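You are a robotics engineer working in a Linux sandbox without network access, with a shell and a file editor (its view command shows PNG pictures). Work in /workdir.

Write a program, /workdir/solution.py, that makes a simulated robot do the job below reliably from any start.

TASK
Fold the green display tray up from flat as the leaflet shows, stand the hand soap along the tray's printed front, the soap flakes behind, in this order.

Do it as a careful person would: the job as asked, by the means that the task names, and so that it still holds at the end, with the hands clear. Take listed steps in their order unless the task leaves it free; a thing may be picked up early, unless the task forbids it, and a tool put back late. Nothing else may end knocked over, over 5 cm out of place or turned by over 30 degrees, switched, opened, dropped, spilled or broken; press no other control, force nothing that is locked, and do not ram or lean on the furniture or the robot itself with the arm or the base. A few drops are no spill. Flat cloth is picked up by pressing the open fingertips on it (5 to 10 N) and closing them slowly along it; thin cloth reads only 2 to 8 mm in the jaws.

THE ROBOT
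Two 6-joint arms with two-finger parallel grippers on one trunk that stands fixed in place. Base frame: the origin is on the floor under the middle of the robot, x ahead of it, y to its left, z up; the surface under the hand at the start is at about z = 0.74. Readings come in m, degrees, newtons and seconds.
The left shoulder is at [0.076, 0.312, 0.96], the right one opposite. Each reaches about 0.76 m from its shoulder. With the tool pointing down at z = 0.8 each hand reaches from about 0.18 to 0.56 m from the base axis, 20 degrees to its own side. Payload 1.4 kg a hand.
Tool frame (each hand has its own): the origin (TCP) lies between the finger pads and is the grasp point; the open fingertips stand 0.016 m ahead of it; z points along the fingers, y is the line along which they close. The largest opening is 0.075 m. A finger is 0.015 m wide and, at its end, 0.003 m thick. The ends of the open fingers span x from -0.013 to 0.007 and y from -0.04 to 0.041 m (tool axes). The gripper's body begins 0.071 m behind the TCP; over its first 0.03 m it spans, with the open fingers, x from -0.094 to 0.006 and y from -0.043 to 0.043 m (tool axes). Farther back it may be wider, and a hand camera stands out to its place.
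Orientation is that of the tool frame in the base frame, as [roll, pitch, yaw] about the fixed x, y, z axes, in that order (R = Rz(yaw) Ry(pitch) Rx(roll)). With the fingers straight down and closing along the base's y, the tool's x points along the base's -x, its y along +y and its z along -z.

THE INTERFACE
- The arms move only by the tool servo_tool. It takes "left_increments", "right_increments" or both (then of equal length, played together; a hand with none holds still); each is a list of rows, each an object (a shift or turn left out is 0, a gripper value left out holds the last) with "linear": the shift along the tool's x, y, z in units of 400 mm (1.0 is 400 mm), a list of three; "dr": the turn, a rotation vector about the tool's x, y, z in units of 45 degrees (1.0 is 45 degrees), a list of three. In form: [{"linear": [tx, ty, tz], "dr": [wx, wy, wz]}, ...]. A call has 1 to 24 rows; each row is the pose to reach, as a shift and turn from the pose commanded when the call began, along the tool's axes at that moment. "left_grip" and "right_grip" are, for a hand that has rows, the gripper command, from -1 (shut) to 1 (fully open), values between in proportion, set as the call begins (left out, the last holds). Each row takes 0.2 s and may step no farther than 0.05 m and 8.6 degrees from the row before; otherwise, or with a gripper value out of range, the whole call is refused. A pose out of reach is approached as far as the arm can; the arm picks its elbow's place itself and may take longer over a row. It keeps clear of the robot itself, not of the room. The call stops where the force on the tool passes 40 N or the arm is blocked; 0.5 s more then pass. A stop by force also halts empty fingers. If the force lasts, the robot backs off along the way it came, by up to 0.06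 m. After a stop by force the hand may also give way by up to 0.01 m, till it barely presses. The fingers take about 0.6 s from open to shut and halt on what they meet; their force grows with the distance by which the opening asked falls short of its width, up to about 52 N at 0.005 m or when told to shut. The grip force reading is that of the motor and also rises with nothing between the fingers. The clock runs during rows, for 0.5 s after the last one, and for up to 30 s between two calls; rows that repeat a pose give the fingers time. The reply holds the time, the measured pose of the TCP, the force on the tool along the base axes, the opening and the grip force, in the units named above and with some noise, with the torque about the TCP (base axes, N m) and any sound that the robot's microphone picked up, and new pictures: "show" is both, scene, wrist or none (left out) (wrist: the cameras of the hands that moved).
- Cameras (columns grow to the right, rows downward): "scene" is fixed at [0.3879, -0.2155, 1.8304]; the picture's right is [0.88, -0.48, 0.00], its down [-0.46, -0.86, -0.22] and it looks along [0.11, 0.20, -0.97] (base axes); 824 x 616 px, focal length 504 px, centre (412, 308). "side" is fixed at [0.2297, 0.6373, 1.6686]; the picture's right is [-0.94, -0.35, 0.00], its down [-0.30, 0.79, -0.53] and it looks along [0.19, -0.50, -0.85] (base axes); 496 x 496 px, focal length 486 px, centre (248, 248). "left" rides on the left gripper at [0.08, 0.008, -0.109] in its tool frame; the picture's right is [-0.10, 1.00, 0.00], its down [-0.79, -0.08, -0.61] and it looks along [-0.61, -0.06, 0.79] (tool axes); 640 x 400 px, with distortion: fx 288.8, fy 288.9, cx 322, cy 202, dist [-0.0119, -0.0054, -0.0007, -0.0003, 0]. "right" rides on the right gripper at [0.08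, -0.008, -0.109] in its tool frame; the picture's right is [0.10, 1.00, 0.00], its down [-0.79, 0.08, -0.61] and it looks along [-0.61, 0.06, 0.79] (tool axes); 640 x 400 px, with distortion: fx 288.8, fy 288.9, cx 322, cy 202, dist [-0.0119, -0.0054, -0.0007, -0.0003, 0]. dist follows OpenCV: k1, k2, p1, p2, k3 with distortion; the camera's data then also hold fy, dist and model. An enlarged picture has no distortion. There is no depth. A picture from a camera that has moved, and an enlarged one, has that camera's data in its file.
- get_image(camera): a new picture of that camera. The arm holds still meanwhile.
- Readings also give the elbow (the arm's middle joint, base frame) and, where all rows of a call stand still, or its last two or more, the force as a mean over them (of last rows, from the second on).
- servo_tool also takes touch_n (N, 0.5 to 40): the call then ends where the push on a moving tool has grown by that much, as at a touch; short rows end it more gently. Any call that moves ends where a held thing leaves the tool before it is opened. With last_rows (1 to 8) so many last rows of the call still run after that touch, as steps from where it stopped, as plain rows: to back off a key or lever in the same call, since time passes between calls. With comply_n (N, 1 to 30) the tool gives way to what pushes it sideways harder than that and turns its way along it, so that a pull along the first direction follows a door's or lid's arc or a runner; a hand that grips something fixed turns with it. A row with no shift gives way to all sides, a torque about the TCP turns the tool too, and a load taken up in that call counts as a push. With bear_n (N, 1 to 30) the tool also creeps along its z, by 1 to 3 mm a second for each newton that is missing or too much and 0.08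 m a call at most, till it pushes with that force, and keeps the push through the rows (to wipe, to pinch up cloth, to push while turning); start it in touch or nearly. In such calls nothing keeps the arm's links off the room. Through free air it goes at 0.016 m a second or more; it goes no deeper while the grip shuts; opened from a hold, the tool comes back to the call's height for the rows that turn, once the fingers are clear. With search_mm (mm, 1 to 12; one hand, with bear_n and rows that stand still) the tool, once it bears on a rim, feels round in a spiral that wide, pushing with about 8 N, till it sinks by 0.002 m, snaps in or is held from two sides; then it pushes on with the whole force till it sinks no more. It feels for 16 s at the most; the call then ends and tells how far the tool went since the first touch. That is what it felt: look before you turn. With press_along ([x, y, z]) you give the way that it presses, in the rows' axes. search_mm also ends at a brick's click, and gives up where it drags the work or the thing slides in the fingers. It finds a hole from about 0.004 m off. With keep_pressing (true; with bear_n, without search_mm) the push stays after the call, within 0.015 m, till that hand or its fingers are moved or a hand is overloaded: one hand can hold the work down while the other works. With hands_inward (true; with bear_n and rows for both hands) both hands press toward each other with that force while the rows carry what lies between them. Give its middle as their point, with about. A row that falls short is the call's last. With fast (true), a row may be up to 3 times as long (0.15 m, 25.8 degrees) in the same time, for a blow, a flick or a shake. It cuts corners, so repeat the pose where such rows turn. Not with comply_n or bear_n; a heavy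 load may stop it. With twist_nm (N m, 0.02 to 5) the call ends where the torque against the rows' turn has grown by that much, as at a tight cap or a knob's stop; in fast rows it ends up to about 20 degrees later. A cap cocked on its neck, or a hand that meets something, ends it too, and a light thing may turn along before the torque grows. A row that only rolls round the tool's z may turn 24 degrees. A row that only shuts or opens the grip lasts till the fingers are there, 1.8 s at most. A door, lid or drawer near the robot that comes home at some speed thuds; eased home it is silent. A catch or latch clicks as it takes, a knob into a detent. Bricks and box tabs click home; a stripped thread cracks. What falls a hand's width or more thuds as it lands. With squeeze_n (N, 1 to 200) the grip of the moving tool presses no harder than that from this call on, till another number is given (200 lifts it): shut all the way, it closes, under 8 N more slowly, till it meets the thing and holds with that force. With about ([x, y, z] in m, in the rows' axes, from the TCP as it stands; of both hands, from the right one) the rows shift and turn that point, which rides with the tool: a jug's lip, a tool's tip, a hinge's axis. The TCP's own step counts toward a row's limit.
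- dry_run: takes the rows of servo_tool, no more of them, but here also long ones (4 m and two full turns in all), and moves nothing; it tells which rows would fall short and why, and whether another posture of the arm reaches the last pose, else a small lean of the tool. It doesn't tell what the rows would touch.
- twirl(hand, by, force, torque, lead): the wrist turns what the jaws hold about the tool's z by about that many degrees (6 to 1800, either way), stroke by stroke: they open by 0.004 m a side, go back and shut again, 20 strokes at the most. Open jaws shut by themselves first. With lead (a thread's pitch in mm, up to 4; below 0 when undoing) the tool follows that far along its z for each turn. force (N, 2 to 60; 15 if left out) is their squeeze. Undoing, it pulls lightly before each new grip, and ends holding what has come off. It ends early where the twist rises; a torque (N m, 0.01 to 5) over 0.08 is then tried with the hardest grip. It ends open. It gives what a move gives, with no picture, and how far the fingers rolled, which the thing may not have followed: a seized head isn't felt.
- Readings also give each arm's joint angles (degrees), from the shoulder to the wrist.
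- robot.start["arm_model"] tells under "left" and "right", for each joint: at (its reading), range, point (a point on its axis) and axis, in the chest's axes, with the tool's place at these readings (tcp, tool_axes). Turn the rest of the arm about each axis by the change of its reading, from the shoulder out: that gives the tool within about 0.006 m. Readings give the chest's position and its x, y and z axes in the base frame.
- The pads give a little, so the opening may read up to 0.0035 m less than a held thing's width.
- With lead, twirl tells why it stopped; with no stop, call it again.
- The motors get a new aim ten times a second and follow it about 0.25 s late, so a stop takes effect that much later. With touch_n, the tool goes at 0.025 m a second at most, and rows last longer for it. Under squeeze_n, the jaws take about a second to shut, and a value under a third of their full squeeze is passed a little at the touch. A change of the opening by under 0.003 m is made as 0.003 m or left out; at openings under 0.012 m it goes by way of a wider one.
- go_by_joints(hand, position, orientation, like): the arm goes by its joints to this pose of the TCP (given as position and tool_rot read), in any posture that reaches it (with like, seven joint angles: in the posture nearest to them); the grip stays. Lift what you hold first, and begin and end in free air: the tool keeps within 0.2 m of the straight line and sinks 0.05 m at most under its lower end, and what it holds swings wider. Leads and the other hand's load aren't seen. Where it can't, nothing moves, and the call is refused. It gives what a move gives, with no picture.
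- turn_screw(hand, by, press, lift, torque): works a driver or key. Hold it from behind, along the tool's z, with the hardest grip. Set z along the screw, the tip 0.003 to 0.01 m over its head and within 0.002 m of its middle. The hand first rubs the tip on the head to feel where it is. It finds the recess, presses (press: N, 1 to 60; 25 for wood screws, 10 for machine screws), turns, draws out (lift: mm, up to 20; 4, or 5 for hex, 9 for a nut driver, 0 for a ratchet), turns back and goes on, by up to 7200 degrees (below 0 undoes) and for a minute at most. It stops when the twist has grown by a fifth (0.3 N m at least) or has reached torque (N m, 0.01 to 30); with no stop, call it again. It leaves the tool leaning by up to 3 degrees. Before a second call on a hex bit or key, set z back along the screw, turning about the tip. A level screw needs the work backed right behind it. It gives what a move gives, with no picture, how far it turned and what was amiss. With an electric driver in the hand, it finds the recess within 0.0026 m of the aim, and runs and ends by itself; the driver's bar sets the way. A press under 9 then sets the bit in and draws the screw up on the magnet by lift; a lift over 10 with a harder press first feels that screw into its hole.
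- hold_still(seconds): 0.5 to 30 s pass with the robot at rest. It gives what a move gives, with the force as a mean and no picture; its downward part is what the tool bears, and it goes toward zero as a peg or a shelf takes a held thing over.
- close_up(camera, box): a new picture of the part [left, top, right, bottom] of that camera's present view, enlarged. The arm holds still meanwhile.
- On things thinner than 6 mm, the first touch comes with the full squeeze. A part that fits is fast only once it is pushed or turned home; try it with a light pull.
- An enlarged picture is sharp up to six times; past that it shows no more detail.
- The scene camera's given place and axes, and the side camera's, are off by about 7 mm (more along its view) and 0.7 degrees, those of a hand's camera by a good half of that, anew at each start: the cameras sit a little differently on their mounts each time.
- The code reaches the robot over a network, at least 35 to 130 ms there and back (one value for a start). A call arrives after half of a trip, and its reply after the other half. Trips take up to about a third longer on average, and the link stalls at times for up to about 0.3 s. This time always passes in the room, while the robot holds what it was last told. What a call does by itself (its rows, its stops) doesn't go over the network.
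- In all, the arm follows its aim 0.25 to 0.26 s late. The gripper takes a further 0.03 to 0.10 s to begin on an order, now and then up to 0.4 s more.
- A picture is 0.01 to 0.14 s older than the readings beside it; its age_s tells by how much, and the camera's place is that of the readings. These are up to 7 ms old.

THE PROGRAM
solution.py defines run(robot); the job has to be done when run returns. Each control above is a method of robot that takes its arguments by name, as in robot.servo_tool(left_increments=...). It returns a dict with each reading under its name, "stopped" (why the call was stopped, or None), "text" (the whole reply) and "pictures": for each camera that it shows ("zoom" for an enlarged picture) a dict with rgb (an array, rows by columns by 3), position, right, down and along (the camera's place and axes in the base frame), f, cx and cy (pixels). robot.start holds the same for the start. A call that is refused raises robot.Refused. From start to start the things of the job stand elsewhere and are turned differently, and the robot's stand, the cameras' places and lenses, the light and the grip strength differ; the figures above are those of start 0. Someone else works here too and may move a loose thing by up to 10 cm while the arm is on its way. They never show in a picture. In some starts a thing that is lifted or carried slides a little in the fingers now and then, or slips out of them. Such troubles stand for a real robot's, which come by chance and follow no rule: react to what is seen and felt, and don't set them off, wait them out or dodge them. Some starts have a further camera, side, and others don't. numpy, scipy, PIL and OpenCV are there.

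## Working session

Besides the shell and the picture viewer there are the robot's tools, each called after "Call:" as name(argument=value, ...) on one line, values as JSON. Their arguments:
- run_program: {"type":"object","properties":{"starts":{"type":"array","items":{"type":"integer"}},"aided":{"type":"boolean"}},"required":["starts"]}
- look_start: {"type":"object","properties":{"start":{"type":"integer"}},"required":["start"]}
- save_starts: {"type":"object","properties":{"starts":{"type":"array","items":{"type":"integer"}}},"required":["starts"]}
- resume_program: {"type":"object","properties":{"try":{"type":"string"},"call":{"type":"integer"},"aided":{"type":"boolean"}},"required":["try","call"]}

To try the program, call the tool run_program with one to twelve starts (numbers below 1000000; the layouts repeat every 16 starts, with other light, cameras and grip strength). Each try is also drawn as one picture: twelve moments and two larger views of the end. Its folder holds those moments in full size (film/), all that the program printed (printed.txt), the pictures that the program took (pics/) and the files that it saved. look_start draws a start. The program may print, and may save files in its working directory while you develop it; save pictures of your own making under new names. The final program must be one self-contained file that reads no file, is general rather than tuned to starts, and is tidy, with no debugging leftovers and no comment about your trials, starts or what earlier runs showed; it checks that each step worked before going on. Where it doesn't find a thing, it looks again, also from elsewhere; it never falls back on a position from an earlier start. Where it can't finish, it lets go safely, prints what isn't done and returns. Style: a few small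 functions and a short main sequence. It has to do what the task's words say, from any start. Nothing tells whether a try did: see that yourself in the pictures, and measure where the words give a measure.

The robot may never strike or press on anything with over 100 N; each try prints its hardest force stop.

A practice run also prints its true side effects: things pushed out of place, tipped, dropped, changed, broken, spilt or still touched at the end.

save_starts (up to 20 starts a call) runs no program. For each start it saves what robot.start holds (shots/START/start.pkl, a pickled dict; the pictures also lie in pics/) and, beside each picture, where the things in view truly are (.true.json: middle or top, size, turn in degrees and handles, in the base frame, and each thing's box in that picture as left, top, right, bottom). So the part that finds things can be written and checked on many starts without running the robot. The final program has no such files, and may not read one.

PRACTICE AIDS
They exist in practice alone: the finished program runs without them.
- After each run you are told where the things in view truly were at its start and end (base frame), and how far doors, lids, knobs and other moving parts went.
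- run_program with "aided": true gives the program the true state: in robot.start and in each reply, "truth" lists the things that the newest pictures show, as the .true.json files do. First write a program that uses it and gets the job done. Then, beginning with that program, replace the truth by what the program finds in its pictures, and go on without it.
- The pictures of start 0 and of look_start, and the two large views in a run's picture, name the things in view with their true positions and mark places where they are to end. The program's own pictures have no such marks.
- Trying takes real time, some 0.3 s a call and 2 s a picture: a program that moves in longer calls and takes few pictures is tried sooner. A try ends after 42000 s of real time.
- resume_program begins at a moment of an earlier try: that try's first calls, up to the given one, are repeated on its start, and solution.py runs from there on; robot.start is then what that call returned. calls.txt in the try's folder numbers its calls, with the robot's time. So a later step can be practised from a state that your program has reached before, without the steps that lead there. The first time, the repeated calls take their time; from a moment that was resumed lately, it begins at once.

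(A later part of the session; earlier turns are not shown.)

```bash
cd /workdir && cat src/g_boxes.py src/i_main.py
```

```text
# ---------------------------------------------------------------- moving boxes

SQUEEZE, GRIP_DEPTH = 18, 0.023
WEIGHTS = {'soap': 1.2, 'flakes': 2.2}
TRUNK = 0.15    # no part of a hand may come nearer to the robot than this x


def astride(hinge, way, x, z, lean=0.0, finger=0.0, pitch=0.0):
    """The tool closing across a hinge (x outward), leaning inward and pitched toward its camera.

    The point between the fingertips that is `finger` outward of their middle comes to lie at x and z.
    """
    R = rot(Y, -lean) @ rot(X, -way * pitch) @ np.c_[way * Y, way * X, -Z]
    return hinge @ pose(R, (x, 0, z) - R @ (0, way * finger, TIP))


def can_reach(arm, poses, things=(), width=OPEN):
    """Whether the arm reaches all these poses clear of the trunk, of the table and of these things."""
    for T in poses:
        q, miss = arm.posture(T)
        if miss > 0.001:
            return False
        fingers, hand = arm.parts(q, width)[:2], arm.parts(q)[2:6]
        if (np.vstack(hand)[:, [0, 2]] < (TRUNK, TABLE + 0.02)).any():
            return False
        if things and (clearance(fingers, things) < 0.003 or clearance(hand, things) < 0.012):
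            return False
    return True


class Grasp:
    """A way to take a box from above. One that leans across the jaws tilts the box as they shut."""

    def __init__(self, box, turn, pitch, lean):
        self.box, self.turn, self.pitch, self.lean = box, turn, pitch, lean
        self.width = box.size[1] if turn % 180 else box.size[0]
        self.cost = abs(pitch) + 6 * abs(lean) + 25 * (self.width > box.size[1])
        self.hold = astride(pose(rot(Z, turn)), 1, 0, box.size[2] / 2 - GRIP_DEPTH, 0, 0, pitch)

    def at(self, back=0.0):
        x, z = self.lean / 8000 - back * sind(self.lean), back * cosd(self.lean) - abs(self.lean) / 10000
        frame = self.box.T @ pose(rot(Z, self.turn))
        return astride(frame, 1, x, self.box.size[2] / 2 - GRIP_DEPTH + z, self.lean, 0, self.pitch)


def grasps(world, box):
    """The arms and grasps that can take a box where it stands, the nearer arm and the most upright grasps first."""
    choices = itertools.product((90, -90, 0, 180), (0, 15, 30, 45, 55, 65, -15, -30), (0, 8, -8))
    choices = sorted((Grasp(box, *choice) for choice in choices), key=lambda grasp: grasp.cost)
    for side in sorted(SIGNS, key=lambda side: -side * box.T[1, 3]):
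        arm = world.arms[side]
        for grasp in choices:
            if grasp.width < OPEN - 0.01 and can_reach(arm, [grasp.at(), grasp.at(0.05)], world.things_but(box)):
                yield arm, grasp


def rise_needed(parts, things):
    """By how much some parts have to be lifted to be well clear of the table and of these things."""
    for rise in np.arange(-0.15, 0.2, 0.005):
        if np.vstack(parts)[:, 2].min() + rise > TABLE + 0.02 and clearance([p + rise * Z for p in parts], things) > 0.02:
            break
    return rise


def hover(world, box, goal):
    """A box's pose above a goal, clear of what stands round it."""
    corners = apply(goal @ inv(box.T), box.corners())
    return raised(goal, rise_needed([corners], world.things_but(box)))


def can_put(world, arm, grasp, goal):
    poses = [T @ grasp.hold for T in (goal, hover(world, grasp.box, goal))]
    return can_reach(arm, poses, world.things_but(grasp.box), grasp.width + 0.014)


def take(world, arm, grasp):
    box = grasp.box
    arm.other.travel(ASIDE)
    arm.go(grasp.at(0.055), grip=OPEN)
    peek(world, [arm], box)
    arm.settle(grasp.at(0.035))
    arm.glide(grasp.at(), pace=(0.008, 6))
    if arm.lag @ arm.T[:3, 2] < -0.012:
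        raise Trouble('the fingers did not get round a box')
    arm.glide(hold=5, grip=0, squeeze_n=SQUEEZE)
    note('  grip', grasp.turn, grasp.pitch, grasp.lean, arm.width)
    if abs(arm.width - grasp.width) > 0.005:
        raise Trouble('a box was not gripped squarely')
    box.give_to(arm, arm.T @ inv(grasp.hold))
    arm.load = WEIGHTS[box.kind]


def carry(world, arm, box, goal):
    """Take the held box to above a goal, no higher than the things on the way ask for."""
    things, T = world.things_but(box), hover(world, box, goal) @ inv(box.local)
    start, end = arm.aim + arm.offset, arm.posture(T, lever=0.05)[0]
    way, heights = [start + (end - start) * s for s in np.linspace(0, 1, 15)], []
    for q in way:
        tool = arm.chain(q)[0]
        parts = arm.parts(q)[:6] + [apply(tool @ inv(arm.T), box.corners())]
        heights.append(tool[2, 3] - TABLE + rise_needed(parts, things))
    heights = [max(heights[max(k - 1, 0):k + 2]) for k in range(len(way))]
    arm.swing(*arm.lifted(start, heights[0])[1:], *[arm.lifted(q, h)[-1] for q, h in zip(way, heights)], end)


def steer(arm, box, goal, **options):
    """Move the held box to a pose."""
    if arm.width < box.size[1] - 0.008:
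        raise Trouble('a box slipped from the fingers')
    arm.glide(goal @ inv(box.local), **options)


def release(arm, box, holder):
    box.give_to(holder)
    arm.load, T = 0, arm.target
    arm.glide(hold=2, grip=min(arm.width + 0.016, OPEN), squeeze_n=200)
    arm.swing(*arm.lifted(arm.aim + arm.offset, T[2, 3] - TABLE + 0.055)[1:])


def set_down(world, arm, box, goal):
    """Stand the held box on the table."""
    carry(world, arm, box, goal)
    with contextlib.suppress(Trouble):
        peek(world, [arm], box)
    steer(arm, box, raised(goal, -0.002), pace=(0.005, 4))
    release(arm, box, None)
    box.give_to(None, goal)


def free_spots(world, arm, box, free=None):
    """Poses on the open table for a box, with its long side toward the arm, the handiest first.

    With `free`, each cell's distance from the work, they lie near the box; without it, near the tray.
    """
    near = box.T[:3, 3]
    if free is None:
        free, near = gaps(GRID, world.tray) - 0.05, (0.45, 0.25 * arm.side, TABLE)
    radius = np.linalg.norm(box.size[:2]) / 2
    outward = GRID[..., :2] - arm.points[0, :2]
    reach = np.linalg.norm(outward, axis=-1)
    space = np.min([gaps(GRID, other) for other in world.things_but(box)], 0)
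    spare = np.minimum.reduce([world.room - 0.012, free, space - 0.03]) - radius
    cost = (np.linalg.norm(GRID - near, axis=-1) / 3 + 3 * np.maximum(np.abs(reach - 0.37) - 0.08, 0)
            - 2 * np.minimum(spare, 0.02) + 10 * (spare < 0))
    for _ in range(6):
        k = np.unravel_index(cost.argmin(), cost.shape)
        if spare[k] >= 0:
            yield standing(box.kind, *GRID[k][:2], np.degrees(np.arctan2(*outward[k][::-1])))
        cost[np.linalg.norm(GRID - GRID[k], axis=-1) < 0.04] += 1


def move_aside(world, box, free=None):
    """Stand a box where it is out of the way and easy to take again; tells whether there was a way to."""
    for arm, grasp in itertools.islice(grasps(world, box), 12):
        for spot, turn in itertools.product(free_spots(world, arm, box, free), (0, 180)):
            if can_put(world, arm, grasp, spot @ pose(rot(Z, turn))):
                note('  aside', box.kind, box.T[:2, 3], spot[:2, 3])
                take(world, arm, grasp)
                set_down(world, arm, box, spot @ pose(rot(Z, turn)))
                return True
    return False


def turn_box(world, box):
    """Draw one end of a far box that stands broadside round with a finger's pad; tells whether there was a way to."""
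    arm, others = world.arms[1 if box.T[1, 3] > 0 else -1], world.things_but(box)
    along, across = apply(inv(box.T), arm.points[0])[:2]
    foot = pose(rot(Z, np.copysign(90, -across)), -box.size[2] / 2 * Z)     # x away from the arm, y along the box

    def at(way, x, y):
        hinge = box.T @ foot @ pose(rot(Z, 90 + 28 * way), (x, way * (y - box.size[0] / 2), 0))
        return astride(hinge, 1, 0, 0.05, 0, -way * OPEN / 2, 55)

    def turned(way):
        return apply(box.T @ foot @ pose(rot(Z, -45 * way), way * 0.09 * Y) @ inv(box.T @ foot), box.corners())

    def merit(way):
        return np.minimum(world.room[cells(turned(way))], 0.03).mean() - 0.08 * way * along * np.sign(across)

    for way in sorted(SIGNS, key=merit, reverse=True):
        start, end = at(way, -0.015, -0.02), at(way, -0.05, 0.13)
        if clearance([turned(way)], others) > 0.01 and can_reach(arm, [raised(start, 0.09), start, end], others):
            arm.other.travel(ASIDE)
            arm.go(raised(start, 0.09), grip=OPEN)
            peek(world, [arm], box)
            arm.settle(at(way, -0.015, -0.02), 0.002)
            arm.glide(at(way, -0.015, 0.008), at(way, -0.05, 0.13), at(way, -0.07, 0.115), pace=(0.006, 6))
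            world.boxes.remove(box)
            return True
    return False


# ---------------------------------------------------------------- filling the tray

# Each berth, in millimetres toward the front and along the tray: where the box passes its neighbours' tops,
# where it passes the walls' tops, and where it is pushed to.
SHELF = {'soap': [((26, -61), (26, -61), (36, -71)), ((26, 4), (26, -2), (36, -8)), ((26, 67), (26, 59), (36, 65))],
         'flakes': [((-32, 45), (-24, 45), (-28, 55)), ((-32, -53), (-24, -45), (-28, -50))]}


def berth(tray, kind, k, stage=-1):
    """Where a box belongs: the soap along the front, the flakes behind."""
    x, y = np.array(SHELF[kind][k][stage]) / 1000
    return tray.T @ pose(rot(Z, 90), (x * tray.front, y, CARD + SIZES[kind][2] / 2))


def in_berth(world, kind, k):
    """The box that stands in a berth, if there is one."""
    goal = berth(world.tray, kind, k)
    for box in world.boxes:
        if box.kind == kind and apart(box.T, goal)[0] < 0.015 and abs(wrap(yaw_of(box.T) - yaw_of(goal), 180)) < 10:
            return box


def stand_in_tray(world, kind, k):
    """Put the nearest free box of a kind into a berth; one that cannot go there in one move is brought nearer."""
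    tray, placed = world.tray, [in_berth(world, kind, j) for j in range(COUNTS[kind])]
    boxes = [box for box in world.boxes if box.kind == kind and box not in placed]
    for box in sorted(boxes, key=lambda box: apart(box.T, tray.T)[0]):
        for (arm, grasp), turn in itertools.product(itertools.islice(grasps(world, box), 12), (0, 180)):
            if can_put(world, arm, grasp, berth(tray, kind, k, 1) @ pose(rot(Z, turn))):
                take(world, arm, grasp)
                return lower_in(world, arm, box, lambda stage: berth(tray, kind, k, stage) @ pose(rot(Z, turn)))
        if move_aside(world, box):
            return
    if not any(turn_box(world, box) for box in boxes):
        raise Trouble(f'no more {kind} can be found and taken')


def lower_in(world, arm, box, goal):
    """While the other hand watches, lower the held box well clear of its neighbours and the walls; then push it up to them."""
    def lower(stage, height):
        steer(arm, box, raised(goal(stage), height), pace=(0.006, 4))
        note('  lag', (arm.lag * 1000).round(1))
        if arm.lag[2] > 0.008:
            raise Trouble('a box caught on the way into the tray')
        arm.settle(within=0.002)

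    carry(world, arm, box, goal(0))
    aim_camera(arm.other, raised(world.tray.T, 0.06)[:3, 3] - 0.04 * arm.side * Y, 95, 52, 0.45)
    peek(world, [arm, arm.other], world.tray, box)
    steer(arm, box, hover(world, box, goal(0)))
    lower(0, WALL + 0.009)
    lower(1, WALL + 0.007)
    peek(world, [arm, arm.other], world.tray, box)
    lower(1, WALL + 0.005)
    lower(1, 0.005)
    steer(arm, box, raised(goal(2), 0.003), pace=(0.003, 4))
    steer(arm, box, raised(goal(2), -0.003), pace=(0.003, 4))
    release(arm, box, world.tray)
    box.give_to(world.tray, blend(goal(2), goal(1), 0.2))


# ---------------------------------------------------------------- the job

TRIES = 20


def walls_are_up(world):
    return all(wall_is_up(world.tray, side) for side in SIGNS)


def front_is_known(world):
    return world.tray.front


def ears_are_in(world, end):
    return all(world.tray['ear', side, end] > EAR_IN for side in SIGNS)


def end_is_closed(world, end):
    """Whether an end's outer wall has stayed upright since its tabs were heard, or its inner wall seen, to go down."""
    tray = world.tray
    return (end in tray.clicks and tray['outer', end] > 80
            and (tray.clicks[end] or tray['top', end] + tray['inner', end] > 155))


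def end_is_home(world, end):
    return end in world.tray.pressed


JOB = [('raise the long walls', walls_are_up, raise_wall),
       ('find the printed front', front_is_known, find_front),
       ('fold the left ears in', ears_are_in, fold_ears, 1),
       ('fold the right ears in', ears_are_in, fold_ears, -1),
       ('roll the left end over', end_is_closed, close_end, 1),
       ('press the left end home', end_is_home, press_home, 1),
       ('roll the right end over', end_is_closed, close_end, -1),
       ('press the right end home', end_is_home, press_home, -1)]
JOB += [(f'stand {kind} box {k + 1} in the tray', in_berth, stand_in_tray, kind, k)
        for kind, count in COUNTS.items() for k in range(count)]


def let_go(world, arm):
    """Stand a box that is still held on the table, open the hand and lift it off the work."""
    arm.contact = TIP * Z
    for box in [box for box in world.boxes if box.holder is arm]:
        spot = next(free_spots(world, arm, box), None)
        if arm.width > box.size[1] - 0.008 and spot is not None:
            flip = 180 * (abs(wrap(yaw_of(spot) - yaw_of(box.T))) > 90)
            set_down(world, arm, box, spot @ pose(rot(Z, flip)))
        else:
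            world.boxes.remove(box)
    arm.load = 0
    arm.swing(arm.q, grip=min(arm.width + 0.02, OPEN), squeeze_n=200, hold=2)
    back = arm.solve(arm.T @ pose(p=-0.04 * Z), arm.q, lever=0.05)[0]
    arm.swing(*arm.lifted(back, 0.1))


def attempt(world, step, *arguments):
    """Carry out a step; tells whether it went without trouble. After trouble both hands let go."""
    try:
        step(world, *arguments)
        return True
    except (Trouble, world.robot.Refused) as trouble:
        print('Trouble:', trouble)
    arms = [] if step is let_go else world.arms_in_turn()
    for _ in range(3):
        arms = [arm for arm in arms if not attempt(world, let_go, arm)]
    return False


def next_step(world):
    return next((entry for entry in JOB if not entry[1](world, *entry[3:])), None)


def work(world):
    """Look the work over and do the first thing that is not done, until all is or one thing will not go."""
    tries = dict.fromkeys(JOB, 0)
    while any(attempt(world, survey) for _ in range(2)) and (entry := next_step(world)) and tries[entry] < TRIES:
        tries[entry] += 1
        note('==', entry[0])
        attempt(world, *entry[2:])


def run(robot):
    world = World(robot)
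    for arm in world.arms.values():
        arm.get_in_step()
    if any(attempt(world, explore) for _ in range(4)):
        work(world)
    undone = JOB[JOB.index(next_step(world)):] if next_step(world) else []
    print('Not done: ' + '; '.join(entry[0] for entry in undone) if undone else 'The tray is folded and filled.')
```

```bash
cd /workdir && cat src/h_fold.py; cat dev/dbg.py dev/replay.py dev/lg.sh dev/sub.py
```

```text
# ---------------------------------------------------------------- making room

def wall_place(world, yaw):
    """Where a long wall is raised with the tray turned so: near, but with both creases well on the table."""
    return np.array([max(0.37, world.edge + 0.022 + HALF_WIDTH * cosd(yaw) + 0.06 * abs(sind(yaw))), 0, yaw])


def end_place(world):
    return np.array([max(0.38, world.edge + 0.075), 0, 0])


def free_of_work(world, route):
    """How far each spot of the table is from where the tray goes along a route and the hands work on it."""
    tray, taken = world.tray, np.zeros(GRID.shape[:2], np.uint8)
    outline = apply(inv(tray.T), tray.corners()) * (1.15, 1.08, 1)
    places = [tray.place, *route]
    areas = [np.vstack([apply(on_table(*(a + (b - a) * s)), outline) for s in (k / 4, k / 4 + 0.25)])
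             for a, b in zip(places, places[1:]) for k in range(4)]
    areas += [apply(on_table(*place), cuboid((-0.19, 0.19), (-0.2, 0.2), [0])) for place in route]
    areas += [apply(on_table(*route[-1]), np.r_[cuboid((-0.12, 0.15), (-0.45, 0.45), [0]), cuboid([0.22], (-0.33, 0.33), [0])])]
    for area in areas:
        cv2.fillConvexPoly(taken, cv2.convexHull(np.c_[cells(area)[::-1]].astype(np.int32)), 1)
    return depth_in(1 - taken)


def standing_walls(tray):
    return [side for side in (-1, 1) if tray['wall', side] > 60]


def ready(world, *route):
    """Make room for the work at some places; tells whether the tray stands at the first, else moves it there."""
    tray, free = world.tray, free_of_work(world, route)
    while in_the_way := [box for box in world.boxes if free[cells(box.corners())].min() == 0]:
        if not any(move_aside(world, box, free - 0.01) for box in sorted(in_the_way, key=lambda box: box.T[0, 3])):
            raise Trouble('the boxes cannot be moved out of the way')
    if (np.abs(tray.place - route[0]) < ((0.015, 0.025, 4) if len(route) == 1 else (0.02, 0.025, 8))).all():
        return True
    if standing_walls(tray):
        pull_by_wall(world, route[0])
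    else:
        drag(world, route[0])


def approach(world, arm, T, grip):
    arm.go(T, grip=grip)
    peek(world, [arm], world.tray)


def pin(arm, T, force):
    arm.settle(raised(T, 0.015), 0.002)
    arm.glide(T, (T, -force * Z), pace=(0.005, 6))


def unpin(arm, height):
    T = arm.target
    arm.glide((T, 0), (raised(T, height), 0))


def drag(world, goal):
    """Press two fingertips on the flat blank and slide it to a goal; this cannot turn it."""
    tray, sides = world.tray, sorted(SIGNS, key=lambda side: -side * (world.tray.place[2] + goal[2]))
    for pitch, side in itertools.product((0, 10, 20), sides):
        arm, touch = world.arms[side], astride(pose(rot(Z, 90), (-0.02, 0.04 * side, 0)), 1, 0, CARD, 0, 0, pitch)
        if can_reach(arm, [tray.T @ touch, raised(tray.T @ touch, 0.08), on_table(*goal) @ touch]):
            break
    else:
        raise Trouble('the tray is out of reach')
    arm.other.travel(ASIDE)
    approach(world, arm, raised(tray.T @ touch, 0.08), grip=OPEN)
    pin(arm, tray.T @ touch, 12)
    pull = (on_table(*goal) - tray.T)[:3, 3]
    arm.glide(on_table(*goal) @ touch, push=-12 * Z + 5.5 * pull / max(np.linalg.norm(pull), 0.02), pace=(0.01, 4))
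    tray.place = goal.copy()
    unpin(arm, 0.06)


# ---------------------------------------------------------------- the long walls

PIN = -0.0085   # how far outward of a crease the card is pinned while that crease is bent


def sprung_back(angle):
    """The angle at which a crease comes to rest after it was bent this far."""
    return 0.7 * (angle - 13)


def stroke(arm, hinge, way, span, top):
    """Pin the card with one fingertip, catch the flap's edge with the other and rock the hand to bend the crease."""
    gap, inward = span + 0.005, -4 * hinge[:3, 0]

    def at(lean, width=gap, x=PIN):
        return astride(hinge, way, x, 0, lean, -width / 2)

    level = at(-2, OPEN, -0.012)
    arm.glide(raised(level, 0.012), grip=OPEN)
    arm.settle(within=0.002)
    arm.contact = np.array([0, -way * 0.018, TIP])
    arm.glide(level, (level, -6 * Z), pace=(0.004, 6))
    arm.glide(at((-2, -2.7, -1.4)[arm.slips % 3]), hold=4, grip=gap, squeeze_n=30)
    arm.glide(push=inward - 26 * Z)
    arm.glide(hold=5, grip=0.04, squeeze_n=17)
    arm.glide(at(top / 4), (at(top / 2), inward - 22 * Z), (at(top), inward - 18 * Z), pace=(0.02, 2))
    arm.slips = arm.slips + 1 if arm.width < 0.042 else 0
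    arm.robot.hold_still(seconds=5)
    arm.glide(at(8, OPEN, -0.012), push=-14 * Z, pace=(0.02, 4), grip=OPEN, squeeze_n=200)
    arm.glide((level, -3 * Z), (raised(level, 0.012), 0))
    arm.contact = TIP * Z


def most_lean(arm, at, limit):
    """The largest lean, up to a limit of either sign, for which the arm reaches at(lean) clear of the trunk."""
    return next((lean for lean in np.linspace(limit, 0, 11) if can_reach(arm, [at(lean)])), 0)


def wall_hinge(arm, side):
    """Where an arm works on a wall's crease, in the tray frame, and the way that keeps its camera outside."""
    return pose(np.c_[side * X, side * Y, Z], (side * HALF_WIDTH, 0.06 * arm.side, CARD)), arm.side * side


def grip_wall(arm, hinge, way, angle, lean):
    """Slip a finger under a wall that has begun to rise and shut the hand on its faces; tells at what radius."""
    edge = WALL * np.array([cosd(angle), sind(angle)])
    depth = min(0.018, edge[1] / cosd(lean))
    x, z = edge + depth * np.array([sind(lean), -cosd(lean)])
    near = min(0.03, depth * cosd(angle - lean) / sind(angle - lean) + 0.008)
    under = astride(hinge, way, x + 0.012, z, lean, 0.025)
    arm.glide(under @ pose(p=-(depth + 0.012) * Z), grip=0.05)
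    arm.settle(within=0.002)
    arm.glide(under, pace=(0.008, 6))
    arm.glide(astride(hinge, way, x + 0.002, z, lean, near / 2), grip=near, hold=2)
    arm.glide(hold=4, grip=0, squeeze_n=45)
    if not 0.001 < arm.width < 0.005:
        raise Trouble('a wall was not gripped')
    return WALL - depth


def let_wall_go(arm):
    arm.glide(arm.T, push=0, grip=0.05, squeeze_n=200, hold=2)
    arm.glide(arm.target @ pose(p=-0.04 * Z))


def pull_by_wall(world, goal):
    """Pinch a standing wall and slide and turn the tray to a goal."""
    tray, sides = world.tray, sorted(SIGNS, key=lambda side: -side * (world.tray.place[2] + goal[2]))
    for side, wall in itertools.product(sides, standing_walls(tray)):
        arm = world.arms[side]
        frame, way = wall_hinge(arm, wall)
        hold = astride(frame, way, 0, WALL - 0.018)
        if can_reach(arm, [tray.T @ hold, raised(tray.T @ hold, 0.06), on_table(*goal) @ hold]):
            break
    else:
        raise Trouble('the tray is out of reach')
    arm.other.travel(ASIDE)
    approach(world, arm, raised(tray.T @ hold, 0.06), grip=OPEN)
    grip_wall(arm, tray.T @ frame, way, tray['wall', wall], 0)
    arm.glide(tray.T @ hold, on_table(*goal) @ hold, push=-2 * Z, pace=(0.01, 4))
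    tray.place = goal.copy()
    let_wall_go(arm)


def wall_is_up(tray, side):
    return tray['wall', side] > (70 if max(tray['ear', side, end] for end in SIGNS) > EAR_IN else 78)


def rocking_room(arm, tray, side):
    """How far a hand can rock inward over a wall's crease."""
    frame, way = wall_hinge(arm, side)
    if arm.solve(astride(tray.T @ frame, way, -0.009, 0.012, -2, -OPEN / 2), NEUTRAL, 80)[1] > 0.001:
        return 0
    return most_lean(arm, lambda lean: astride(tray.T @ frame, way, PIN, 0, lean, -WALL / 2), 45)


def raise_wall(world):
    """Bend the handier long wall up till a finger fits under it; then pinch it and roll it well past upright."""
    tray = world.tray
    place = wall_place(world, np.copysign(30 + 250 * max(world.edge - 0.26, 0), tray.place[2]))  # aslant, for room to lean
    first = [] if standing_walls(tray) else [wall_place(world, tray.place[2])]
    if not ready(world, *first, place, end_place(world)):
        return
    arm = world.arms[np.sign(place[2])]
    side = max((side for side in (-1, 1) if not wall_is_up(tray, side)),
               key=lambda side: max(tray['wall', side], 10) + min(rocking_room(arm, tray, side), 40))
    angle, (frame, way) = tray['wall', side], wall_hinge(arm, side)
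    out = most_lean(arm, lambda lean: astride(tray.T @ frame, way, 0.065, 0.03, lean, 0.025), -20)
    arm.other.travel(ASIDE)
    approach(world, arm, astride(tray.T @ frame, way, 0.02, 0.075), grip=OPEN)
    top = rocking_room(arm, tray, side)
    if angle - out < (50 if sprung_back(angle + top) > angle + 4 else 40):
        tray.hoped = {('wall', side): max(sprung_back(angle + top), angle + 4)}
        return stroke(arm, tray.T @ frame, way, WALL, top)
    tray.hoped, out = {('wall', side): 84}, max(out, min(0, angle - 55))
    radius = grip_wall(arm, tray.T @ frame, way, angle, out)

    def at(lean):
        return astride(tray.T @ frame, way, -radius * sind(lean), radius * cosd(lean), lean)

    arm.glide(at(out), push=-4 * Z, hold=3)
    tray.place = place
    top = most_lean(arm, at, 50 if angle < 65 else 55)
    arm.glide(at(out), push=-2 * Z)
    arm.glide(*map(at, np.linspace(out, top, 9)), push=-9 * Z, pace=(0.01, 7))
    arm.robot.hold_still(seconds=15)
    arm.glide(*map(at, np.linspace(top, -3, 9)), push=-3 * Z)
    let_wall_go(arm)


# ---------------------------------------------------------------- the ears and the ends

EAR_IN = 65     # degrees from which an ear counts as folded


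def end_frame(tray, end, across, along=HALF_LENGTH, z=0.0):
    return tray.T @ pose(np.c_[end * Y, -end * X, Z], (across, end * along, z))


def hold_floor(world, end, back, force):
    """Pin the floor with the other hand's shut fingers, `back` from the middle and leaning away from an end."""
    def at(z):
        return astride(end_frame(world.tray, end, -0.02, -back), end, 0, z, 25)

    arm = world.arms[-end]
    arm.other.travel(ASIDE)
    approach(world, arm, at(0.09), grip=0)
    pin(arm, at(CARD), force)
    return arm


def fold_ear(world, arm, side, end):
    """Sweep an ear inward with one finger and pinch it flat against its wall."""
    tray = world.tray

    def at(x, y, z=0.026, width=0.045):
        hinge = tray.T @ pose(np.c_[side * X, side * Y, Z], (side * HALF_WIDTH, end * y, 0))
        return astride(hinge, side * end, WALL * cosd(tray['wall', side]) + x, z, 0, -width / 2, 38)

    arm.go(at(0.022, 0.15, 0.065), 0.1 if abs(arm.T[1, 3] - tray.place[1]) < 0.2 else CLEAR, grip=0.045)
    arm.settle(within=0.003)
    out, tray.hoped['ear', side, end] = WALL * cosd(tray['wall', side]), 88
    arm.glide(at(0.022, 0.15), at(-0.012, 0.15), at(-0.027, 0.132), at(-0.03, 0.105), at(-0.024, 0.072), pace=(0.01, 6))
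    arm.glide(at(-out, 0.072, width=0), hold=5, grip=0, squeeze_n=25)
    note('  ear', arm.width)
    pinched = arm.width
    arm.glide(at(-out - 0.068, 0.072, width=0.068), grip=0.068, squeeze_n=200, pace=(0.012, 6))
    arm.glide(raised(arm.target, 0.05))
    if pinched < 0.005:
        raise Trouble('an ear was missed')


def fold_ears(world, end):
    if ready(world, end_place(world)):
        holder = hold_floor(world, end, 0.045, 13)
        for side in SIGNS[::-1]:
            if world.tray['ear', side, end] < EAR_IN:
                fold_ear(world, holder.other, side, end)
        unpin(holder, 0.07)


def close_end(world, end):
    """Crease an end flap till a finger fits under it; then roll it over the ears and lock it."""
    tray, arm = world.tray, world.arms[end]
    if not ready(world, end_place(world)):
        return
    holder = hold_floor(world, end, 0.01, 16)
    if tray.faces()[1 + FLAPS.index(('inner', end)), :, 2].max() < TABLE + 0.012:
        hinge = end_frame(tray, end, -0.003, INNER_HINGE, CARD)
        arm.go(astride(hinge, end, 0.02, 0.04), grip=OPEN)
        top = most_lean(arm, lambda lean: astride(hinge, end, PIN, 0, lean, -WALL / 2), 40)
        tray.hoped = {('inner', end): sprung_back(tray['inner', end] + top)}
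        stroke(arm, hinge, end, FLAP_END - INNER_HINGE, top)
        unpin(holder, 0.07)
    else:
        tray.hoped = {(crease, end): 90 for crease in ('outer', 'top', 'inner')}
        tray.hoped |= {flap: 89 for side in SIGNS for flap in (('wall', side), ('ear', side, end))}
        tray.pressed.discard(end)
        tray.clicks.pop(end, None)
        arm.clicks = holder.clicks = 0
        (shove_end if tray['outer', end] > 30 else roll_end)(arm, tray, end)
        lock_end(holder, tray, end)


def finger_at(tray, end, x, z, lean, across=38, push=(0, 0), width=0):
    """A hand leaning outward with its lower fingertip at millimetres from an end's lower crease, and its push."""
    hinge = end_frame(tray, end, across / 1000)
    return astride(hinge, end, x / 1000, z / 1000, -lean, width / 2000, -across / 5), hinge[:3, :3] @ (push[0], 0, push[1])


def roll_end(arm, tray, end):
    """Plough under an end flap, carry it up and over, and stay pressing on its top."""
    def through(*points, pace):
        arm.glide(*[finger_at(tray, end, *point) for point in points], pace=(pace, 6))

    arm.go(finger_at(tray, end, 128, 30, 44, 0)[0], grip=0)
    arm.settle(within=0.002)
    through((125, 3, 44, 0, (0, -1)), (103, 3, 44, 0, (-3, -1)), pace=0.008)
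    through((96, 25, 44, 0), (76, 52, 46, 12), (41, 71, 54, 25), (3, 76, 65, 38, (-2, 0)), pace=0.01)
    through((-8, 68, 72, 38, (-5, -2)), (-13, 62, 72, 38, (-5, -6)), (-13, 54, 72, 38, (-4, -16)), pace=0.005)


def shove_end(arm, tray, end):
    """Push a flap that has sprung back curled upright with one finger, and stay pressing on its top with the other."""
    def at(x, z, lean, push=(0, 0)):
        return finger_at(tray, end, x, z, lean, 38, push, 36)

    arm.go(at(95, 35, 55)[0], grip=0.036)
    arm.settle(within=0.002)
    arm.glide(at(45, 30, 62), at(15, 37, 68, (-2, 0)), at(1, 37, 68, (-3, 0)), pace=(0.008, 6))
    arm.glide(at(1, 22, 68, (-3, -12)), pace=(0.005, 6))


def lock_end(arm, tray, end):
    """Pinch the inner wall to the outer, little by little, till its tabs find their slots; the other hand presses them home."""
    hinge, presser = end_frame(tray, end, -0.02), arm.other

    def at(x, z, width, lean=0):
        return astride(hinge, end, x / 1000, z / 1000, lean, width / 2000, 35)

    def press(force):
        presser.glide(finger_at(tray, end, -13, 54, 72, 38, (-3, -force)), hold=2)

    unpin(arm, 0.07)
    arm.glide(at(-15, 100, 54, 14), at(20, 85, 54, 12), pace=(0.015, 6), grip=0.054)
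    arm.settle(within=0.002)
    presser.glide(push=hinge[:3, :3] @ (-3, 0, -10))
    arm.glide(at(20, 40, 54, 4), at(18, 18, 54), pace=(0.008, 6))
    if arm.lag[2] > 0.008:
        arm.glide((arm.target, -10 * Z), (arm.target, 0))
    note('  pinch', (1000 * arm.lag).round())
    if arm.lag[2] > 0.028:
        raise Trouble('the fingers did not get round an end')
    for x, z, width in ((10, 14, 38), (5, 12, 24), (1.5, 12, 18)):
        arm.glide(at(x, z, width), grip=width / 1000, pace=(0.004, 6), hold=2)
    if presser.width > 0.005:
        presser.glide(finger_at(tray, end, 20, 45, 72, width=36), finger_at(tray, end, 20, 70, 72))
        presser.glide(finger_at(tray, end, -13, 68, 72), grip=0, hold=3)
    press(7)
    for force, width in itertools.product((16, 22), np.arange(12.2, 5, -0.8)):
        arm.glide(at(1.5, 12, 10), grip=width / 1000, hold=4)
        press(force)
        arm.glide(grip=0.017, hold=1)
        if arm.clicks + presser.clicks:
            break
    press(22)
    tray.clicks[end] = arm.clicks + presser.clicks
    note('  lock', force, round(width, 1), tray.clicks[end])
    presser.glide(finger_at(tray, end, -13, 62, 72), finger_at(tray, end, 10, 80, 65), finger_at(tray, end, 70, 110, 45))
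    arm.glide(at(20, 16, 75), grip=OPEN, squeeze_n=200, hold=2)
    arm.glide(at(20, 85, 75, 8))


def press_home(world, end):
    """Press on the inner edge of a closed end's top, so that its tabs go all the way in."""
    def at(z, force=0):
        return finger_at(tray, end, -14, z, 45, 0, (0, -force))

    tray, arm = world.tray, world.arms[end]
    if ready(world, end_place(world)):
        approach(world, arm, at(120)[0], grip=OPEN)
        arm.glide(at(75), grip=0)
        arm.settle(within=0.002)
        arm.glide(at(54), at(52, 18), at(54), at(100), pace=(0.007, 6))
        tray.pressed.add(end)


np.set_printoptions(precision=4, suppress=True, linewidth=200)
import pickle,os,time
HANDS=('left','right'); SIDE={'left':1,'right':-1}
import builtins
LOG=[True]
def print(*a,**k):
    if RECORD:
        with open('log.txt','a') as f: builtins.print(*a,file=f)
    if not RECORD or str(a[0]).startswith(('Not done','The tray is')): builtins.print(*a,**k)
def note(*a): print(*a)
def ints(v): return ','.join('%d'%round(x) for x in v)
def tr(r):
    t=r['truth']; return t['things'] if isinstance(t,dict) else t
def true_place(t):
    x=[x for x in t if x['name']=='green display tray'][0]
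    return [*x['centre'][:2],(x['yaw']+180)%180-90]
def true_boxes(t):
    return [Box(k,pose(rot(Z,x['yaw']),x['centre'])) for x in t if x['name'].endswith('box') for k in ['soap' if 'hand' in x['name'] else 'flakes']]
def box_error(b,B):
    t=min([c for c in B if c.kind==b.kind] or [b],key=lambda c:apart(c.T,b.T)[0])
    return np.r_[(b.T-t.T)[:3,3]*1000,wrap(yaw_of(b.T)-yaw_of(t.T),180)].round(1)
def record(n,name,k,r):
    if not RECORD: return
    if isinstance(r,dict):
        r=dict(r); P=r['pictures']={c:dict(p) for c,p in r.get('pictures',{}).items()}
        for c,p in P.items(): cv2.imwrite('c%03d.png'%n,np.asarray(p.pop('rgb'),np.uint8)[...,::-1])
    with open('replies.pkl','ab') as f: pickle.dump((n,name,k,r),f)
RECORD=True
class Counted:
    def __init__(s,robot,n=0): s.__dict__.update(r=robot,n=n,start=robot.start,Refused=robot.Refused,truth={},last=None)
    def __getattr__(s,name):
        f=getattr(s.r,name)
        def call(**k):
            s.n+=1
            try: r=f(**k)
            except s.Refused as e: record(s.n,name,k,str(e)); raise
            record(s.n,name,k,r)
            if r.get('truth'):
                s.last=tr(r)
                for x in s.last:
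                    if not x['name'].endswith('box'): s.truth[x['name']]=x
            return r
        return call
def flapname(n,front):
    w=n.split()[3:]; s={'front':front,'back':-front}; e={'left':-front,'right':front}
    if w[0] in s: return ('wall',s[w[0]])
    if w[-1]=='ear': return ('ear',s[w[1]],e[w[0]])
    return ({'outer':'outer','wall':'top','inner':'inner'}[w[1]],e[w[0]])
def short(f): return f[0][0].upper()+''.join('+' if k>0 else '-' for k in f[1:])
def true_tray(world):
    t=world.robot.truth; x=t.get('green display tray')
    if not x: return None
    y=x['yaw']+90; ref=world.tray.place[2]; T=Tray([*x['centre'][:2],ref+wrap(y-ref,180)]); T.front=-1 if abs(wrap(y-ref))<90 else 1
    for x in t.values():
        if 'now' in x: T.angles[FLAPS.index(flapname(x['name'],T.front))]=x['now']
    return T
def state(world):
    t,T=world.tray,true_tray(world); s='%.3f,%.3f,%.0f'%tuple(t.place)
    if T: s+=' err %.0f,%.0f,%.1f'%tuple((t.place-T.place)*(1000,1000,1))
    for f in FLAPS:
        if abs(t[f])>=3 or T and abs(T[f])>=3: s+=' %s%.0f'%(short(f),t[f])+('/%.0f'%T[f] if T else '')
    return s
def save(world,tag):
    if not RECORD: return
    st=dict(n=world.robot.n,world={k:v for k,v in world.__dict__.items() if k!='robot'})
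    robots=[a.__dict__.pop('robot') for a in world.arms.values()]; rep=[a.__dict__.pop('reply',None) for a in world.arms.values()]
    pickle.dump(st,open(tag+'.pkl','wb'))
    for a,r,q in zip(world.arms.values(),robots,rep): a.robot,a.reply=r,q
class Un(pickle.Unpickler):
    def find_class(s,m,n): return globals()[n] if n in('Arm','Tray','Box') else super().find_class(m,n)
def restore(robot,path):
    st=Un(open('/workdir/runs/'+path+'.pkl','rb')).load(); w=World.__new__(World); w.__dict__.update(st['world']); w.robot=Counted(robot,st['n'])
    for a in w.arms.values(): a.robot=w.robot; a.__dict__.setdefault('slips',0)
    w.tray.__dict__.setdefault('clicks',{e:2 for e in SIGNS if w.tray['outer',e]>80})
    return w
import sys,types
_m=sys.modules['solmod']=types.ModuleType('solmod')
for _c in (Arm,Tray,Box): _c.__module__='solmod'; setattr(_m,_c.__name__,_c)
_survey,_peek,_fit,_run,_explore,_steer=survey,peek,fit,run,explore,steer
T0=time.time()
def survey(world):
    save(world,'pre%d'%world.robot.n); n=world.robot.n
    _survey(world); B=true_boxes(world.robot.last or [])
    print('[%d] %ds'%(n,time.time()-T0),state(world),*[b.kind[0]+str(box_error(b,B)) for b in world.boxes if B and b.holder])
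def explore(world):
    _explore(world); print('edge %.3f'%world.edge,*[b.kind[0]+str(b.T[:2,3].round(2)) for b in world.boxes]); world.robot.n
SHARE=0
def fit(*a):
    global SHARE
    SHARE=_fit(*a); return SHARE
def peek(world,arms,*things):
    arm=arms[0]
    n=world.robot.n+1; p0=world.tray.place.copy(); b0=[t.shift.copy() for t in things if t.kind!='tray']
    try: return _peek(world,arms,*things)
    finally:
        d=(apply(arm.T,TIP*Z)-apply(arm.chain(arm.reading+arm.usual_offset)[0],TIP*Z))*1000
        print('  pk',n,arm.name[0],'%.2f'%SHARE,'tip',ints(d),*(['T',ints((world.tray.place-p0)*(1000,1000,1))] if world.tray in things else []),*[t.kind[0]+' '+ints((t.shift-b)*np.repeat([1000,1],3)) for t,b in zip([t for t in things if t.kind!='tray'],b0)])
RESUME=None
def run(robot):
    if RESUME: return work(restore(robot,RESUME))
    RECORD and pickle.dump(robot.start,open('start.pkl','wb')); _run(Counted(robot))
MAXT=[8]; MAXN=1400
_attempt,_next_step=attempt,next_step
class Enough(Exception): pass
def attempt(world,step,*a):
    if MAXT[0]<=0 and step not in (let_go,survey) or world.robot.__dict__.get('n',0)>MAXN: raise Enough
    ok=_attempt(world,step,*a)
    if not ok and step is not let_go: MAXT[0]-=1
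    return ok
_run2=run
def run(robot):
    try: _run2(robot)
    except Enough: print('Not done: cut off by the development cap')
# usage: exec this, then w=replay('062_start9',141,stop=200)
exec(open('/workdir/dev/off.py').read())
RECORD=False
class Stop(Exception): pass
def replies(run):
    out={}
    with open(f'/workdir/runs/{run}/replies.pkl','rb') as f:
        while True:
            try: n,name,k,r=pickle.load(f)
            except EOFError: return out
            out[n]=(name,k,r)
def picture_data(run,n,R=None):
    r=(R or replies(run))[n][2]; p=dict(next(iter(r['pictures'].values()))); p['rgb']=cv2.imread(f'/workdir/runs/{run}/c%03d.png'%n)[...,::-1]; return p
class Replayer:
    class Refused(Exception): pass
    def __init__(s,run,n,stop):
        s.run,s.n,s.stop,s.R=run,n,stop,replies(run); p=f'/workdir/runs/{run}/start.pkl'
        s.start=pickle.load(open(p,'rb')) if os.path.exists(p) else None
    def __getattr__(s,name):
        def call(**k):
            s.n+=1
            if s.n>s.stop or s.n not in s.R: raise Stop(s.n)
            nm,k0,r=s.R[s.n]
            if nm!=name: raise Stop(f'diverged at {s.n}: {name} for {nm}')
            if isinstance(r,str): raise s.Refused(r)
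            r=dict(r)
            if r['pictures']: r['pictures']={c:picture_data(s.run,s.n,s.R) for c in r['pictures']}
            return r
        return call
def replay(run,pre=None,stop=10**9):
    global WORLD
    rb=Replayer(run,pre or 0,stop)
    try:
        if pre: WORLD=restore(rb,f'{run}/pre{pre}'); work(WORLD)
        else:
            WORLD=World(Counted(rb))
            for a in WORLD.arms.values(): a.get_in_step()
            any(attempt(WORLD,explore) for _ in range(4)); work(WORLD)
    except Stop as e: print('stop',e)
    return WORLD
def show(run,n,p,things,reach=3):
    return draw(p,dict(pic=picture_data(run,n)),things,reach)
#!/bin/bash
# lg.sh RUN : anomalies only
awk '/^\[/{n=$1} /^==/{s=$0} /Trouble|SHORT|tracked|there|lock|calibr/ || (/^STOP/ && !/left the tool/) || (/^  pk/ && $4<0.8) {print n, substr($0,1,130)} /^==/{c[$0]++} END{for(k in c) if(c[k]>1) printf "%s x%d; ", substr(k,4),c[k]; print ""}' /workdir/runs/$1/log.txt
def sub(p,*pairs):
    p='/workdir/'+p; s=open(p).read()
    for a,b in pairs:
        assert a in s,(p,a); s=s.replace(a,b)
    open(p,'w').write(s)
```

```bash
cd /workdir && du -sh runs/* | sort -h | tail -15; rm -rf runs/*/pics; rm -rf runs/0[0-6]* runs/088* runs/092*; du -sh runs; for r in 36 38 42; do echo "--- $r"; grep -v "^  pk" runs/093_start$r/log.txt | tail -22 | cut -c1-220; ls runs/093_start$r | grep pre | tr '\n' ' '; done; cat dev/off.py
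```

```text
24M	runs/060_start10
24M	runs/060_start12
24M	runs/060_start3
24M	runs/060_start6
24M	runs/060_start7
58M	runs/088_start37
81M	runs/088_start19
85M	runs/093_start40
95M	runs/088_start32
95M	runs/093_start37
96M	runs/088_start45
103M	runs/093_start36
107M	runs/093_start33
108M	runs/093_start42
112M	runs/093_start38
607M	runs
--- 36
[955] 1854s 0.378,-0.003,-1 err 1,16,1.5 W+90/89 W-90/90 E++89/90 E-+83/90 O+94/90 T+47/88 I+48/92 E+-83/90 E--88/90 O-91/90 T-89/82 I-90/98
== stand soap box 1 in the tray
  aside soap [0.45 0.25] [0.45 0.25]
  grip 90 0 0 0.0519
[974] 1892s 0.378,-0.003,-0 err 1,16,1.5 W+90/89 W-90/90 E++89/90 E-+83/90 O+94/90 T+47/88 I+48/92 E+-83/90 E--88/90 O-91/90 T-89/82 I-90/98
== stand soap box 1 in the tray
  aside soap [0.45 0.25] [0.45 0.25]
  grip 90 0 0 0.0519
[993] 1932s 0.378,-0.002,-0 err 1,17,1.5 W+90/89 W-90/90 E++89/90 E-+83/90 O+93/90 T+47/88 I+48/92 E+-83/90 E--88/90 O-91/90 T-89/82 I-90/98
== stand soap box 1 in the tray
  aside soap [0.45 0.25] [0.45 0.25]
  grip 90 0 0 0.0519
[1014] 1971s 0.378,-0.003,-1 err 1,16,1.5 W+90/89 W-90/90 E++89/90 E-+83/90 O+93/90 T+47/88 I+48/92 E+-83/90 E--88/90 O-91/90 T-89/82 I-90/98
== stand soap box 1 in the tray
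  aside soap [0.45 0.25] [0.45 0.25]
  grip 90 0 0 0.0519
[1035] 2010s 0.378,-0.003,-1 err 1,16,1.5 W+90/89 W-90/90 E++89/90 E-+83/90 O+93/90 T+47/88 I+48/92 E+-83/90 E--88/90 O-91/90 T-89/82 I-90/98
== stand soap box 1 in the tray
  aside soap [0.45 0.25] [0.45 0.25]
  grip 90 0 0 0.0519
[1053] 2049s 0.378,-0.003,-1 err 1,16,1.4 W+90/89 W-90/90 E++89/90 E-+83/90 O+93/90 T+47/88 I+48/92 E+-83/90 E--88/90 O-91/90 T-89/82 I-90/98
Not done: stand soap box 1 in the tray; stand soap box 2 in the tray; stand soap box 3 in the tray; stand flakes box 1 in the tray; stand flakes box 2 in the tray
pre1014.pkl pre1035.pkl pre1053.pkl pre135.pkl pre156.pkl pre171.pkl pre192.pkl pre212.pkl pre235.pkl pre255.pkl pre275.pkl pre297.pkl pre308.pkl pre325.pkl pre352.pkl pre379.pkl pre406.pkl pre44.pkl pre457.pkl pre471.pkl pre491.pkl pre521.pkl pre547.pkl pre578.pkl pre598.pkl pre643.pkl pre657.pkl pre679.pkl pre700.pkl pre718.pkl pre739.pkl pre759.pkl pre777.pkl pre797.pkl pre815.pkl pre835.pkl pre853.pkl pre873.pkl pre894.pkl pre915.pkl pre936.pkl pre955.pkl pre974.pkl pre993.pkl --- 38
[992] 1847s 0.380,-0.002,-1 err 3,-2,0.7 W+90/89 W-89/90 E++84/90 E-+83/90 O+93/90 T+90/93 I+90/86 E+-84/90 E--83/90 O-94/90 T-40/94 I-46/86
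== stand soap box 1 in the tray
  aside soap [0.45 0.25] [0.45 0.25]
  grip -90 0 0 0.0519
[1011] 1879s 0.380,-0.002,-1 err 3,-2,0.6 W+90/89 W-89/90 E++84/90 E-+83/90 O+93/90 T+90/93 I+90/86 E+-84/90 E--83/90 O-94/90 T-40/94 I-46/86
== stand soap box 1 in the tray
  aside soap [0.45 0.25] [0.45 0.25]
  grip -90 0 0 0.0519
[1032] 1916s 0.380,-0.003,-1 err 3,-3,1.1 W+90/89 W-90/90 E++84/90 E-+83/90 O+93/90 T+90/93 I+90/86 E+-84/90 E--83/90 O-94/90 T-40/94 I-46/86
== stand soap box 1 in the tray
  aside soap [0.45 0.25] [0.45 0.25]
  grip -90 0 0 0.0519
[1050] 1953s 0.380,-0.002,-1 err 3,-2,0.8 W+90/89 W-89/90 E++84/90 E-+83/90 O+93/90 T+90/93 I+90/86 E+-84/90 E--83/90 O-94/90 T-40/94 I-46/86
== stand soap box 1 in the tray
  aside soap [0.45 0.25] [0.45 0.25]
  grip -90 0 0 0.0519
[1071] 1992s 0.379,-0.002,-1 err 2,-2,0.6 W+90/89 W-89/90 E++84/90 E-+83/90 O+93/90 T+90/93 I+90/86 E+-84/90 E--83/90 O-94/90 T-40/94 I-46/86
== stand soap box 1 in the tray
  aside soap [0.45 0.25] [0.45 0.25]
  grip -90 0 0 0.0519
[1092] 2030s 0.380,-0.003,-1 err 3,-3,0.8 W+90/89 W-89/90 E++84/90 E-+83/90 O+93/90 T+90/93 I+90/86 E+-84/90 E--83/90 O-94/90 T-40/94 I-46/86
Not done: stand soap box 1 in the tray; stand soap box 2 in the tray; stand soap box 3 in the tray; stand flakes box 1 in the tray; stand flakes box 2 in the tray
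pre1011.pkl pre1032.pkl pre1050.pkl pre1071.pkl pre1092.pkl pre123.pkl pre146.pkl pre168.pkl pre191.pkl pre212.pkl pre232.pkl pre252.pkl pre272.pkl pre295.pkl pre314.pkl pre336.pkl pre347.pkl pre366.pkl pre37.pkl pre397.pkl pre428.pkl pre454.pkl pre487.pkl pre546.pkl pre559.pkl pre587.pkl pre634.pkl pre654.pkl pre665.pkl pre687.pkl pre708.pkl pre729.pkl pre747.pkl pre767.pkl pre788.pkl pre809.pkl pre828.pkl pre869.pkl pre890.pkl pre911.pkl pre932.pkl pre953.pkl pre973.pkl pre992.pkl --- 42
[886] 1632s 0.378,-0.001,-1 err 3,-1,0.5 W+90/89 W-90/90 E++83/90 E-+83/90 O+93/90 T+90/92 I+90/87 E+-83/90 E--83/90 O-94/90 T-49/94 I-36/86
== stand soap box 1 in the tray
  aside soap [0.45 0.25] [0.45 0.25]
  grip 90 0 0 0.052
[907] 1665s 0.378,-0.001,-0 err 3,-1,0.8 W+90/89 W-90/90 E++83/90 E-+83/90 O+93/90 T+90/92 I+90/87 E+-83/90 E--83/90 O-94/90 T-49/94 I-36/86
== stand soap box 1 in the tray
  aside soap [0.45 0.25] [0.45 0.25]
  grip 90 0 0 0.052
[928] 1698s 0.378,-0.001,-0 err 3,-1,0.7 W+90/89 W-90/90 E++83/90 E-+83/90 O+93/90 T+90/92 I+90/87 E+-83/90 E--83/90 O-93/90 T-49/94 I-36/86
== stand soap box 1 in the tray
  aside soap [0.45 0.25] [0.45 0.25]
  grip 90 0 0 0.052
[949] 1733s 0.378,-0.001,-0 err 3,-1,0.7 W+90/89 W-90/90 E++83/90 E-+83/90 O+93/90 T+90/92 I+90/87 E+-83/90 E--83/90 O-93/90 T-49/94 I-35/86
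== stand soap box 1 in the tray
  aside soap [0.45 0.25] [0.45 0.25]
  grip 90 0 0 0.052
[970] 1767s 0.378,-0.001,-0 err 3,-1,0.6 W+90/89 W-90/90 E++83/90 E-+83/90 O+93/90 T+90/92 I+90/87 E+-83/90 E--83/90 O-93/90 T-49/94 I-35/86
== stand soap box 1 in the tray
  aside soap [0.45 0.25] [0.45 0.25]
  grip 90 0 0 0.052
[991] 1802s 0.378,-0.001,-0 err 3,-1,0.8 W+90/89 W-90/90 E++83/90 E-+83/90 O+93/90 T+90/92 I+90/87 E+-83/90 E--83/90 O-93/90 T-49/94 I-35/86
Not done: stand soap box 1 in the tray; stand soap box 2 in the tray; stand soap box 3 in the tray; stand flakes box 1 in the tray; stand flakes box 2 in the tray
pre140.pkl pre160.pkl pre180.pkl pre203.pkl pre224.pkl pre247.pkl pre271.pkl pre282.pkl pre299.pkl pre330.pkl pre358.pkl pre387.pkl pre44.pkl pre448.pkl pre468.pkl pre482.pkl pre513.pkl pre552.pkl pre569.pkl pre581.pkl pre603.pkl pre624.pkl pre642.pkl pre663.pkl pre684.pkl pre705.pkl pre724.pkl pre745.pkl pre766.pkl pre787.pkl pre808.pkl pre826.pkl pre846.pkl pre865.pkl pre886.pkl pre907.pkl pre928.pkl pre949.pkl pre970.pkl pre991.pkl import pickle,json,sys,time,glob,os
for f in sorted(glob.glob('/workdir/src/*.py')): exec(open(f).read())
exec(open('/workdir/dev/dbg.py').read())
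RECORD=False
class Fake:
    def __init__(s,n): s.start=pickle.load(open(f'/workdir/shots/{n}/start.pkl','rb'))
def offarms(n=9):
    r=Fake(n); arms={h:Arm(r,SIDE[h]) for h in HANDS}
    for a in arms.values(): a.reading=a.aim=a.solve(pose(DOWN,[0.33,0.3*a.side,0.97]),a.q,100)[0]
    return arms
def load(path):
    d=json.load(open(path[:-4]+'.json')); d['rgb']=cv2.imread(path)[:,:,::-1]; return Picture(d)
def data(n):
    D=pickle.load(open(sorted(glob.glob(f'/workdir/runs/*_start{n}/data.pkl'))[-1],'rb'))
    class R: start=D['start']
    return D,{h:Arm(R,SIDE[h]) for h in HANDS}
def sheet(ims,cols,scale,out='/workdir/v/a.png'):
    h=max(i.shape[0] for i in ims); w=max(i.shape[1] for i in ims)
    ims=[np.pad(np.asarray(i).clip(0,255).astype(np.uint8),((0,h-i.shape[0]),(0,w-i.shape[1]),(0,0))) for i in ims]
    ims+=[ims[0]*0]*(-len(ims)%cols)
    M=np.vstack([np.hstack(ims[k:k+cols]) for k in range(0,len(ims),cols)])
    cv2.imwrite(out,cv2.resize(M,None,fx=scale,fy=scale,interpolation=cv2.INTER_AREA)[...,::-1])
STARTS=(1,3,5,6,7,10,12,13)
def pic_of(v,arms,block=True):
    if v['cam'] not in arms: return Picture(v['pic'])
    a=arms[v['cam']]; a.reading,a.width=v['reading'],v['width']; p=a.picture(v['pic']); p.arm=a; p.v=v
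    if block:
        p=p.without(a.parts()[:3])
    return p
def draw(p,v,things,reach=3):
    im=np.array(v['pic']['rgb']).copy(); im[p.blocked>0]//=2
    for t in things:
        pts,n=t.outline(p)
        if not len(n): continue
        px=p.pixels(pts()); f,iv=find_steps(p,t.kind,px,n,reach)
        for q,e in zip(px[iv],f[iv]): cv2.circle(im,(int(round(q[0])),int(round(q[1]))),1,(255,255,0) if abs(e)<1.5 else (255,0,0),-1)
    return im
def scatter(series,xl,yl,size=(700,600),grid=(0.05,0.05)):
    im=np.full((size[1],size[0],3),255,np.uint8)
    fx=lambda x:((np.asarray(x)-xl[0])/(xl[1]-xl[0])*size[0]).astype(int); fy=lambda y:((yl[1]-np.asarray(y))/(yl[1]-yl[0])*size[1]).astype(int)
    for x in np.arange(np.ceil(xl[0]/grid[0])*grid[0],xl[1],grid[0]): cv2.line(im,(int(fx(x)),0),(int(fx(x)),size[1]),(210,210,210)); cv2.putText(im,'%.3g'%round(x,6),(int(fx(x)),size[1]-4),0,0.4,(0,0,0))
    for y in np.arange(np.ceil(yl[0]/grid[1])*grid[1],yl[1],grid[1]): cv2.line(im,(0,int(fy(y))),(size[0],int(fy(y))),(210,210,210)); cv2.putText(im,'%.3g'%round(y,6),(0,int(fy(y))),0,0.4,(0,0,0))
    for x,y,c in series:
        u,v=fx(x),fy(y); ok=(u>=0)&(u<size[0])&(v>=0)&(v<size[1]); im[v[ok],u[ok]]=c
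    return im
```

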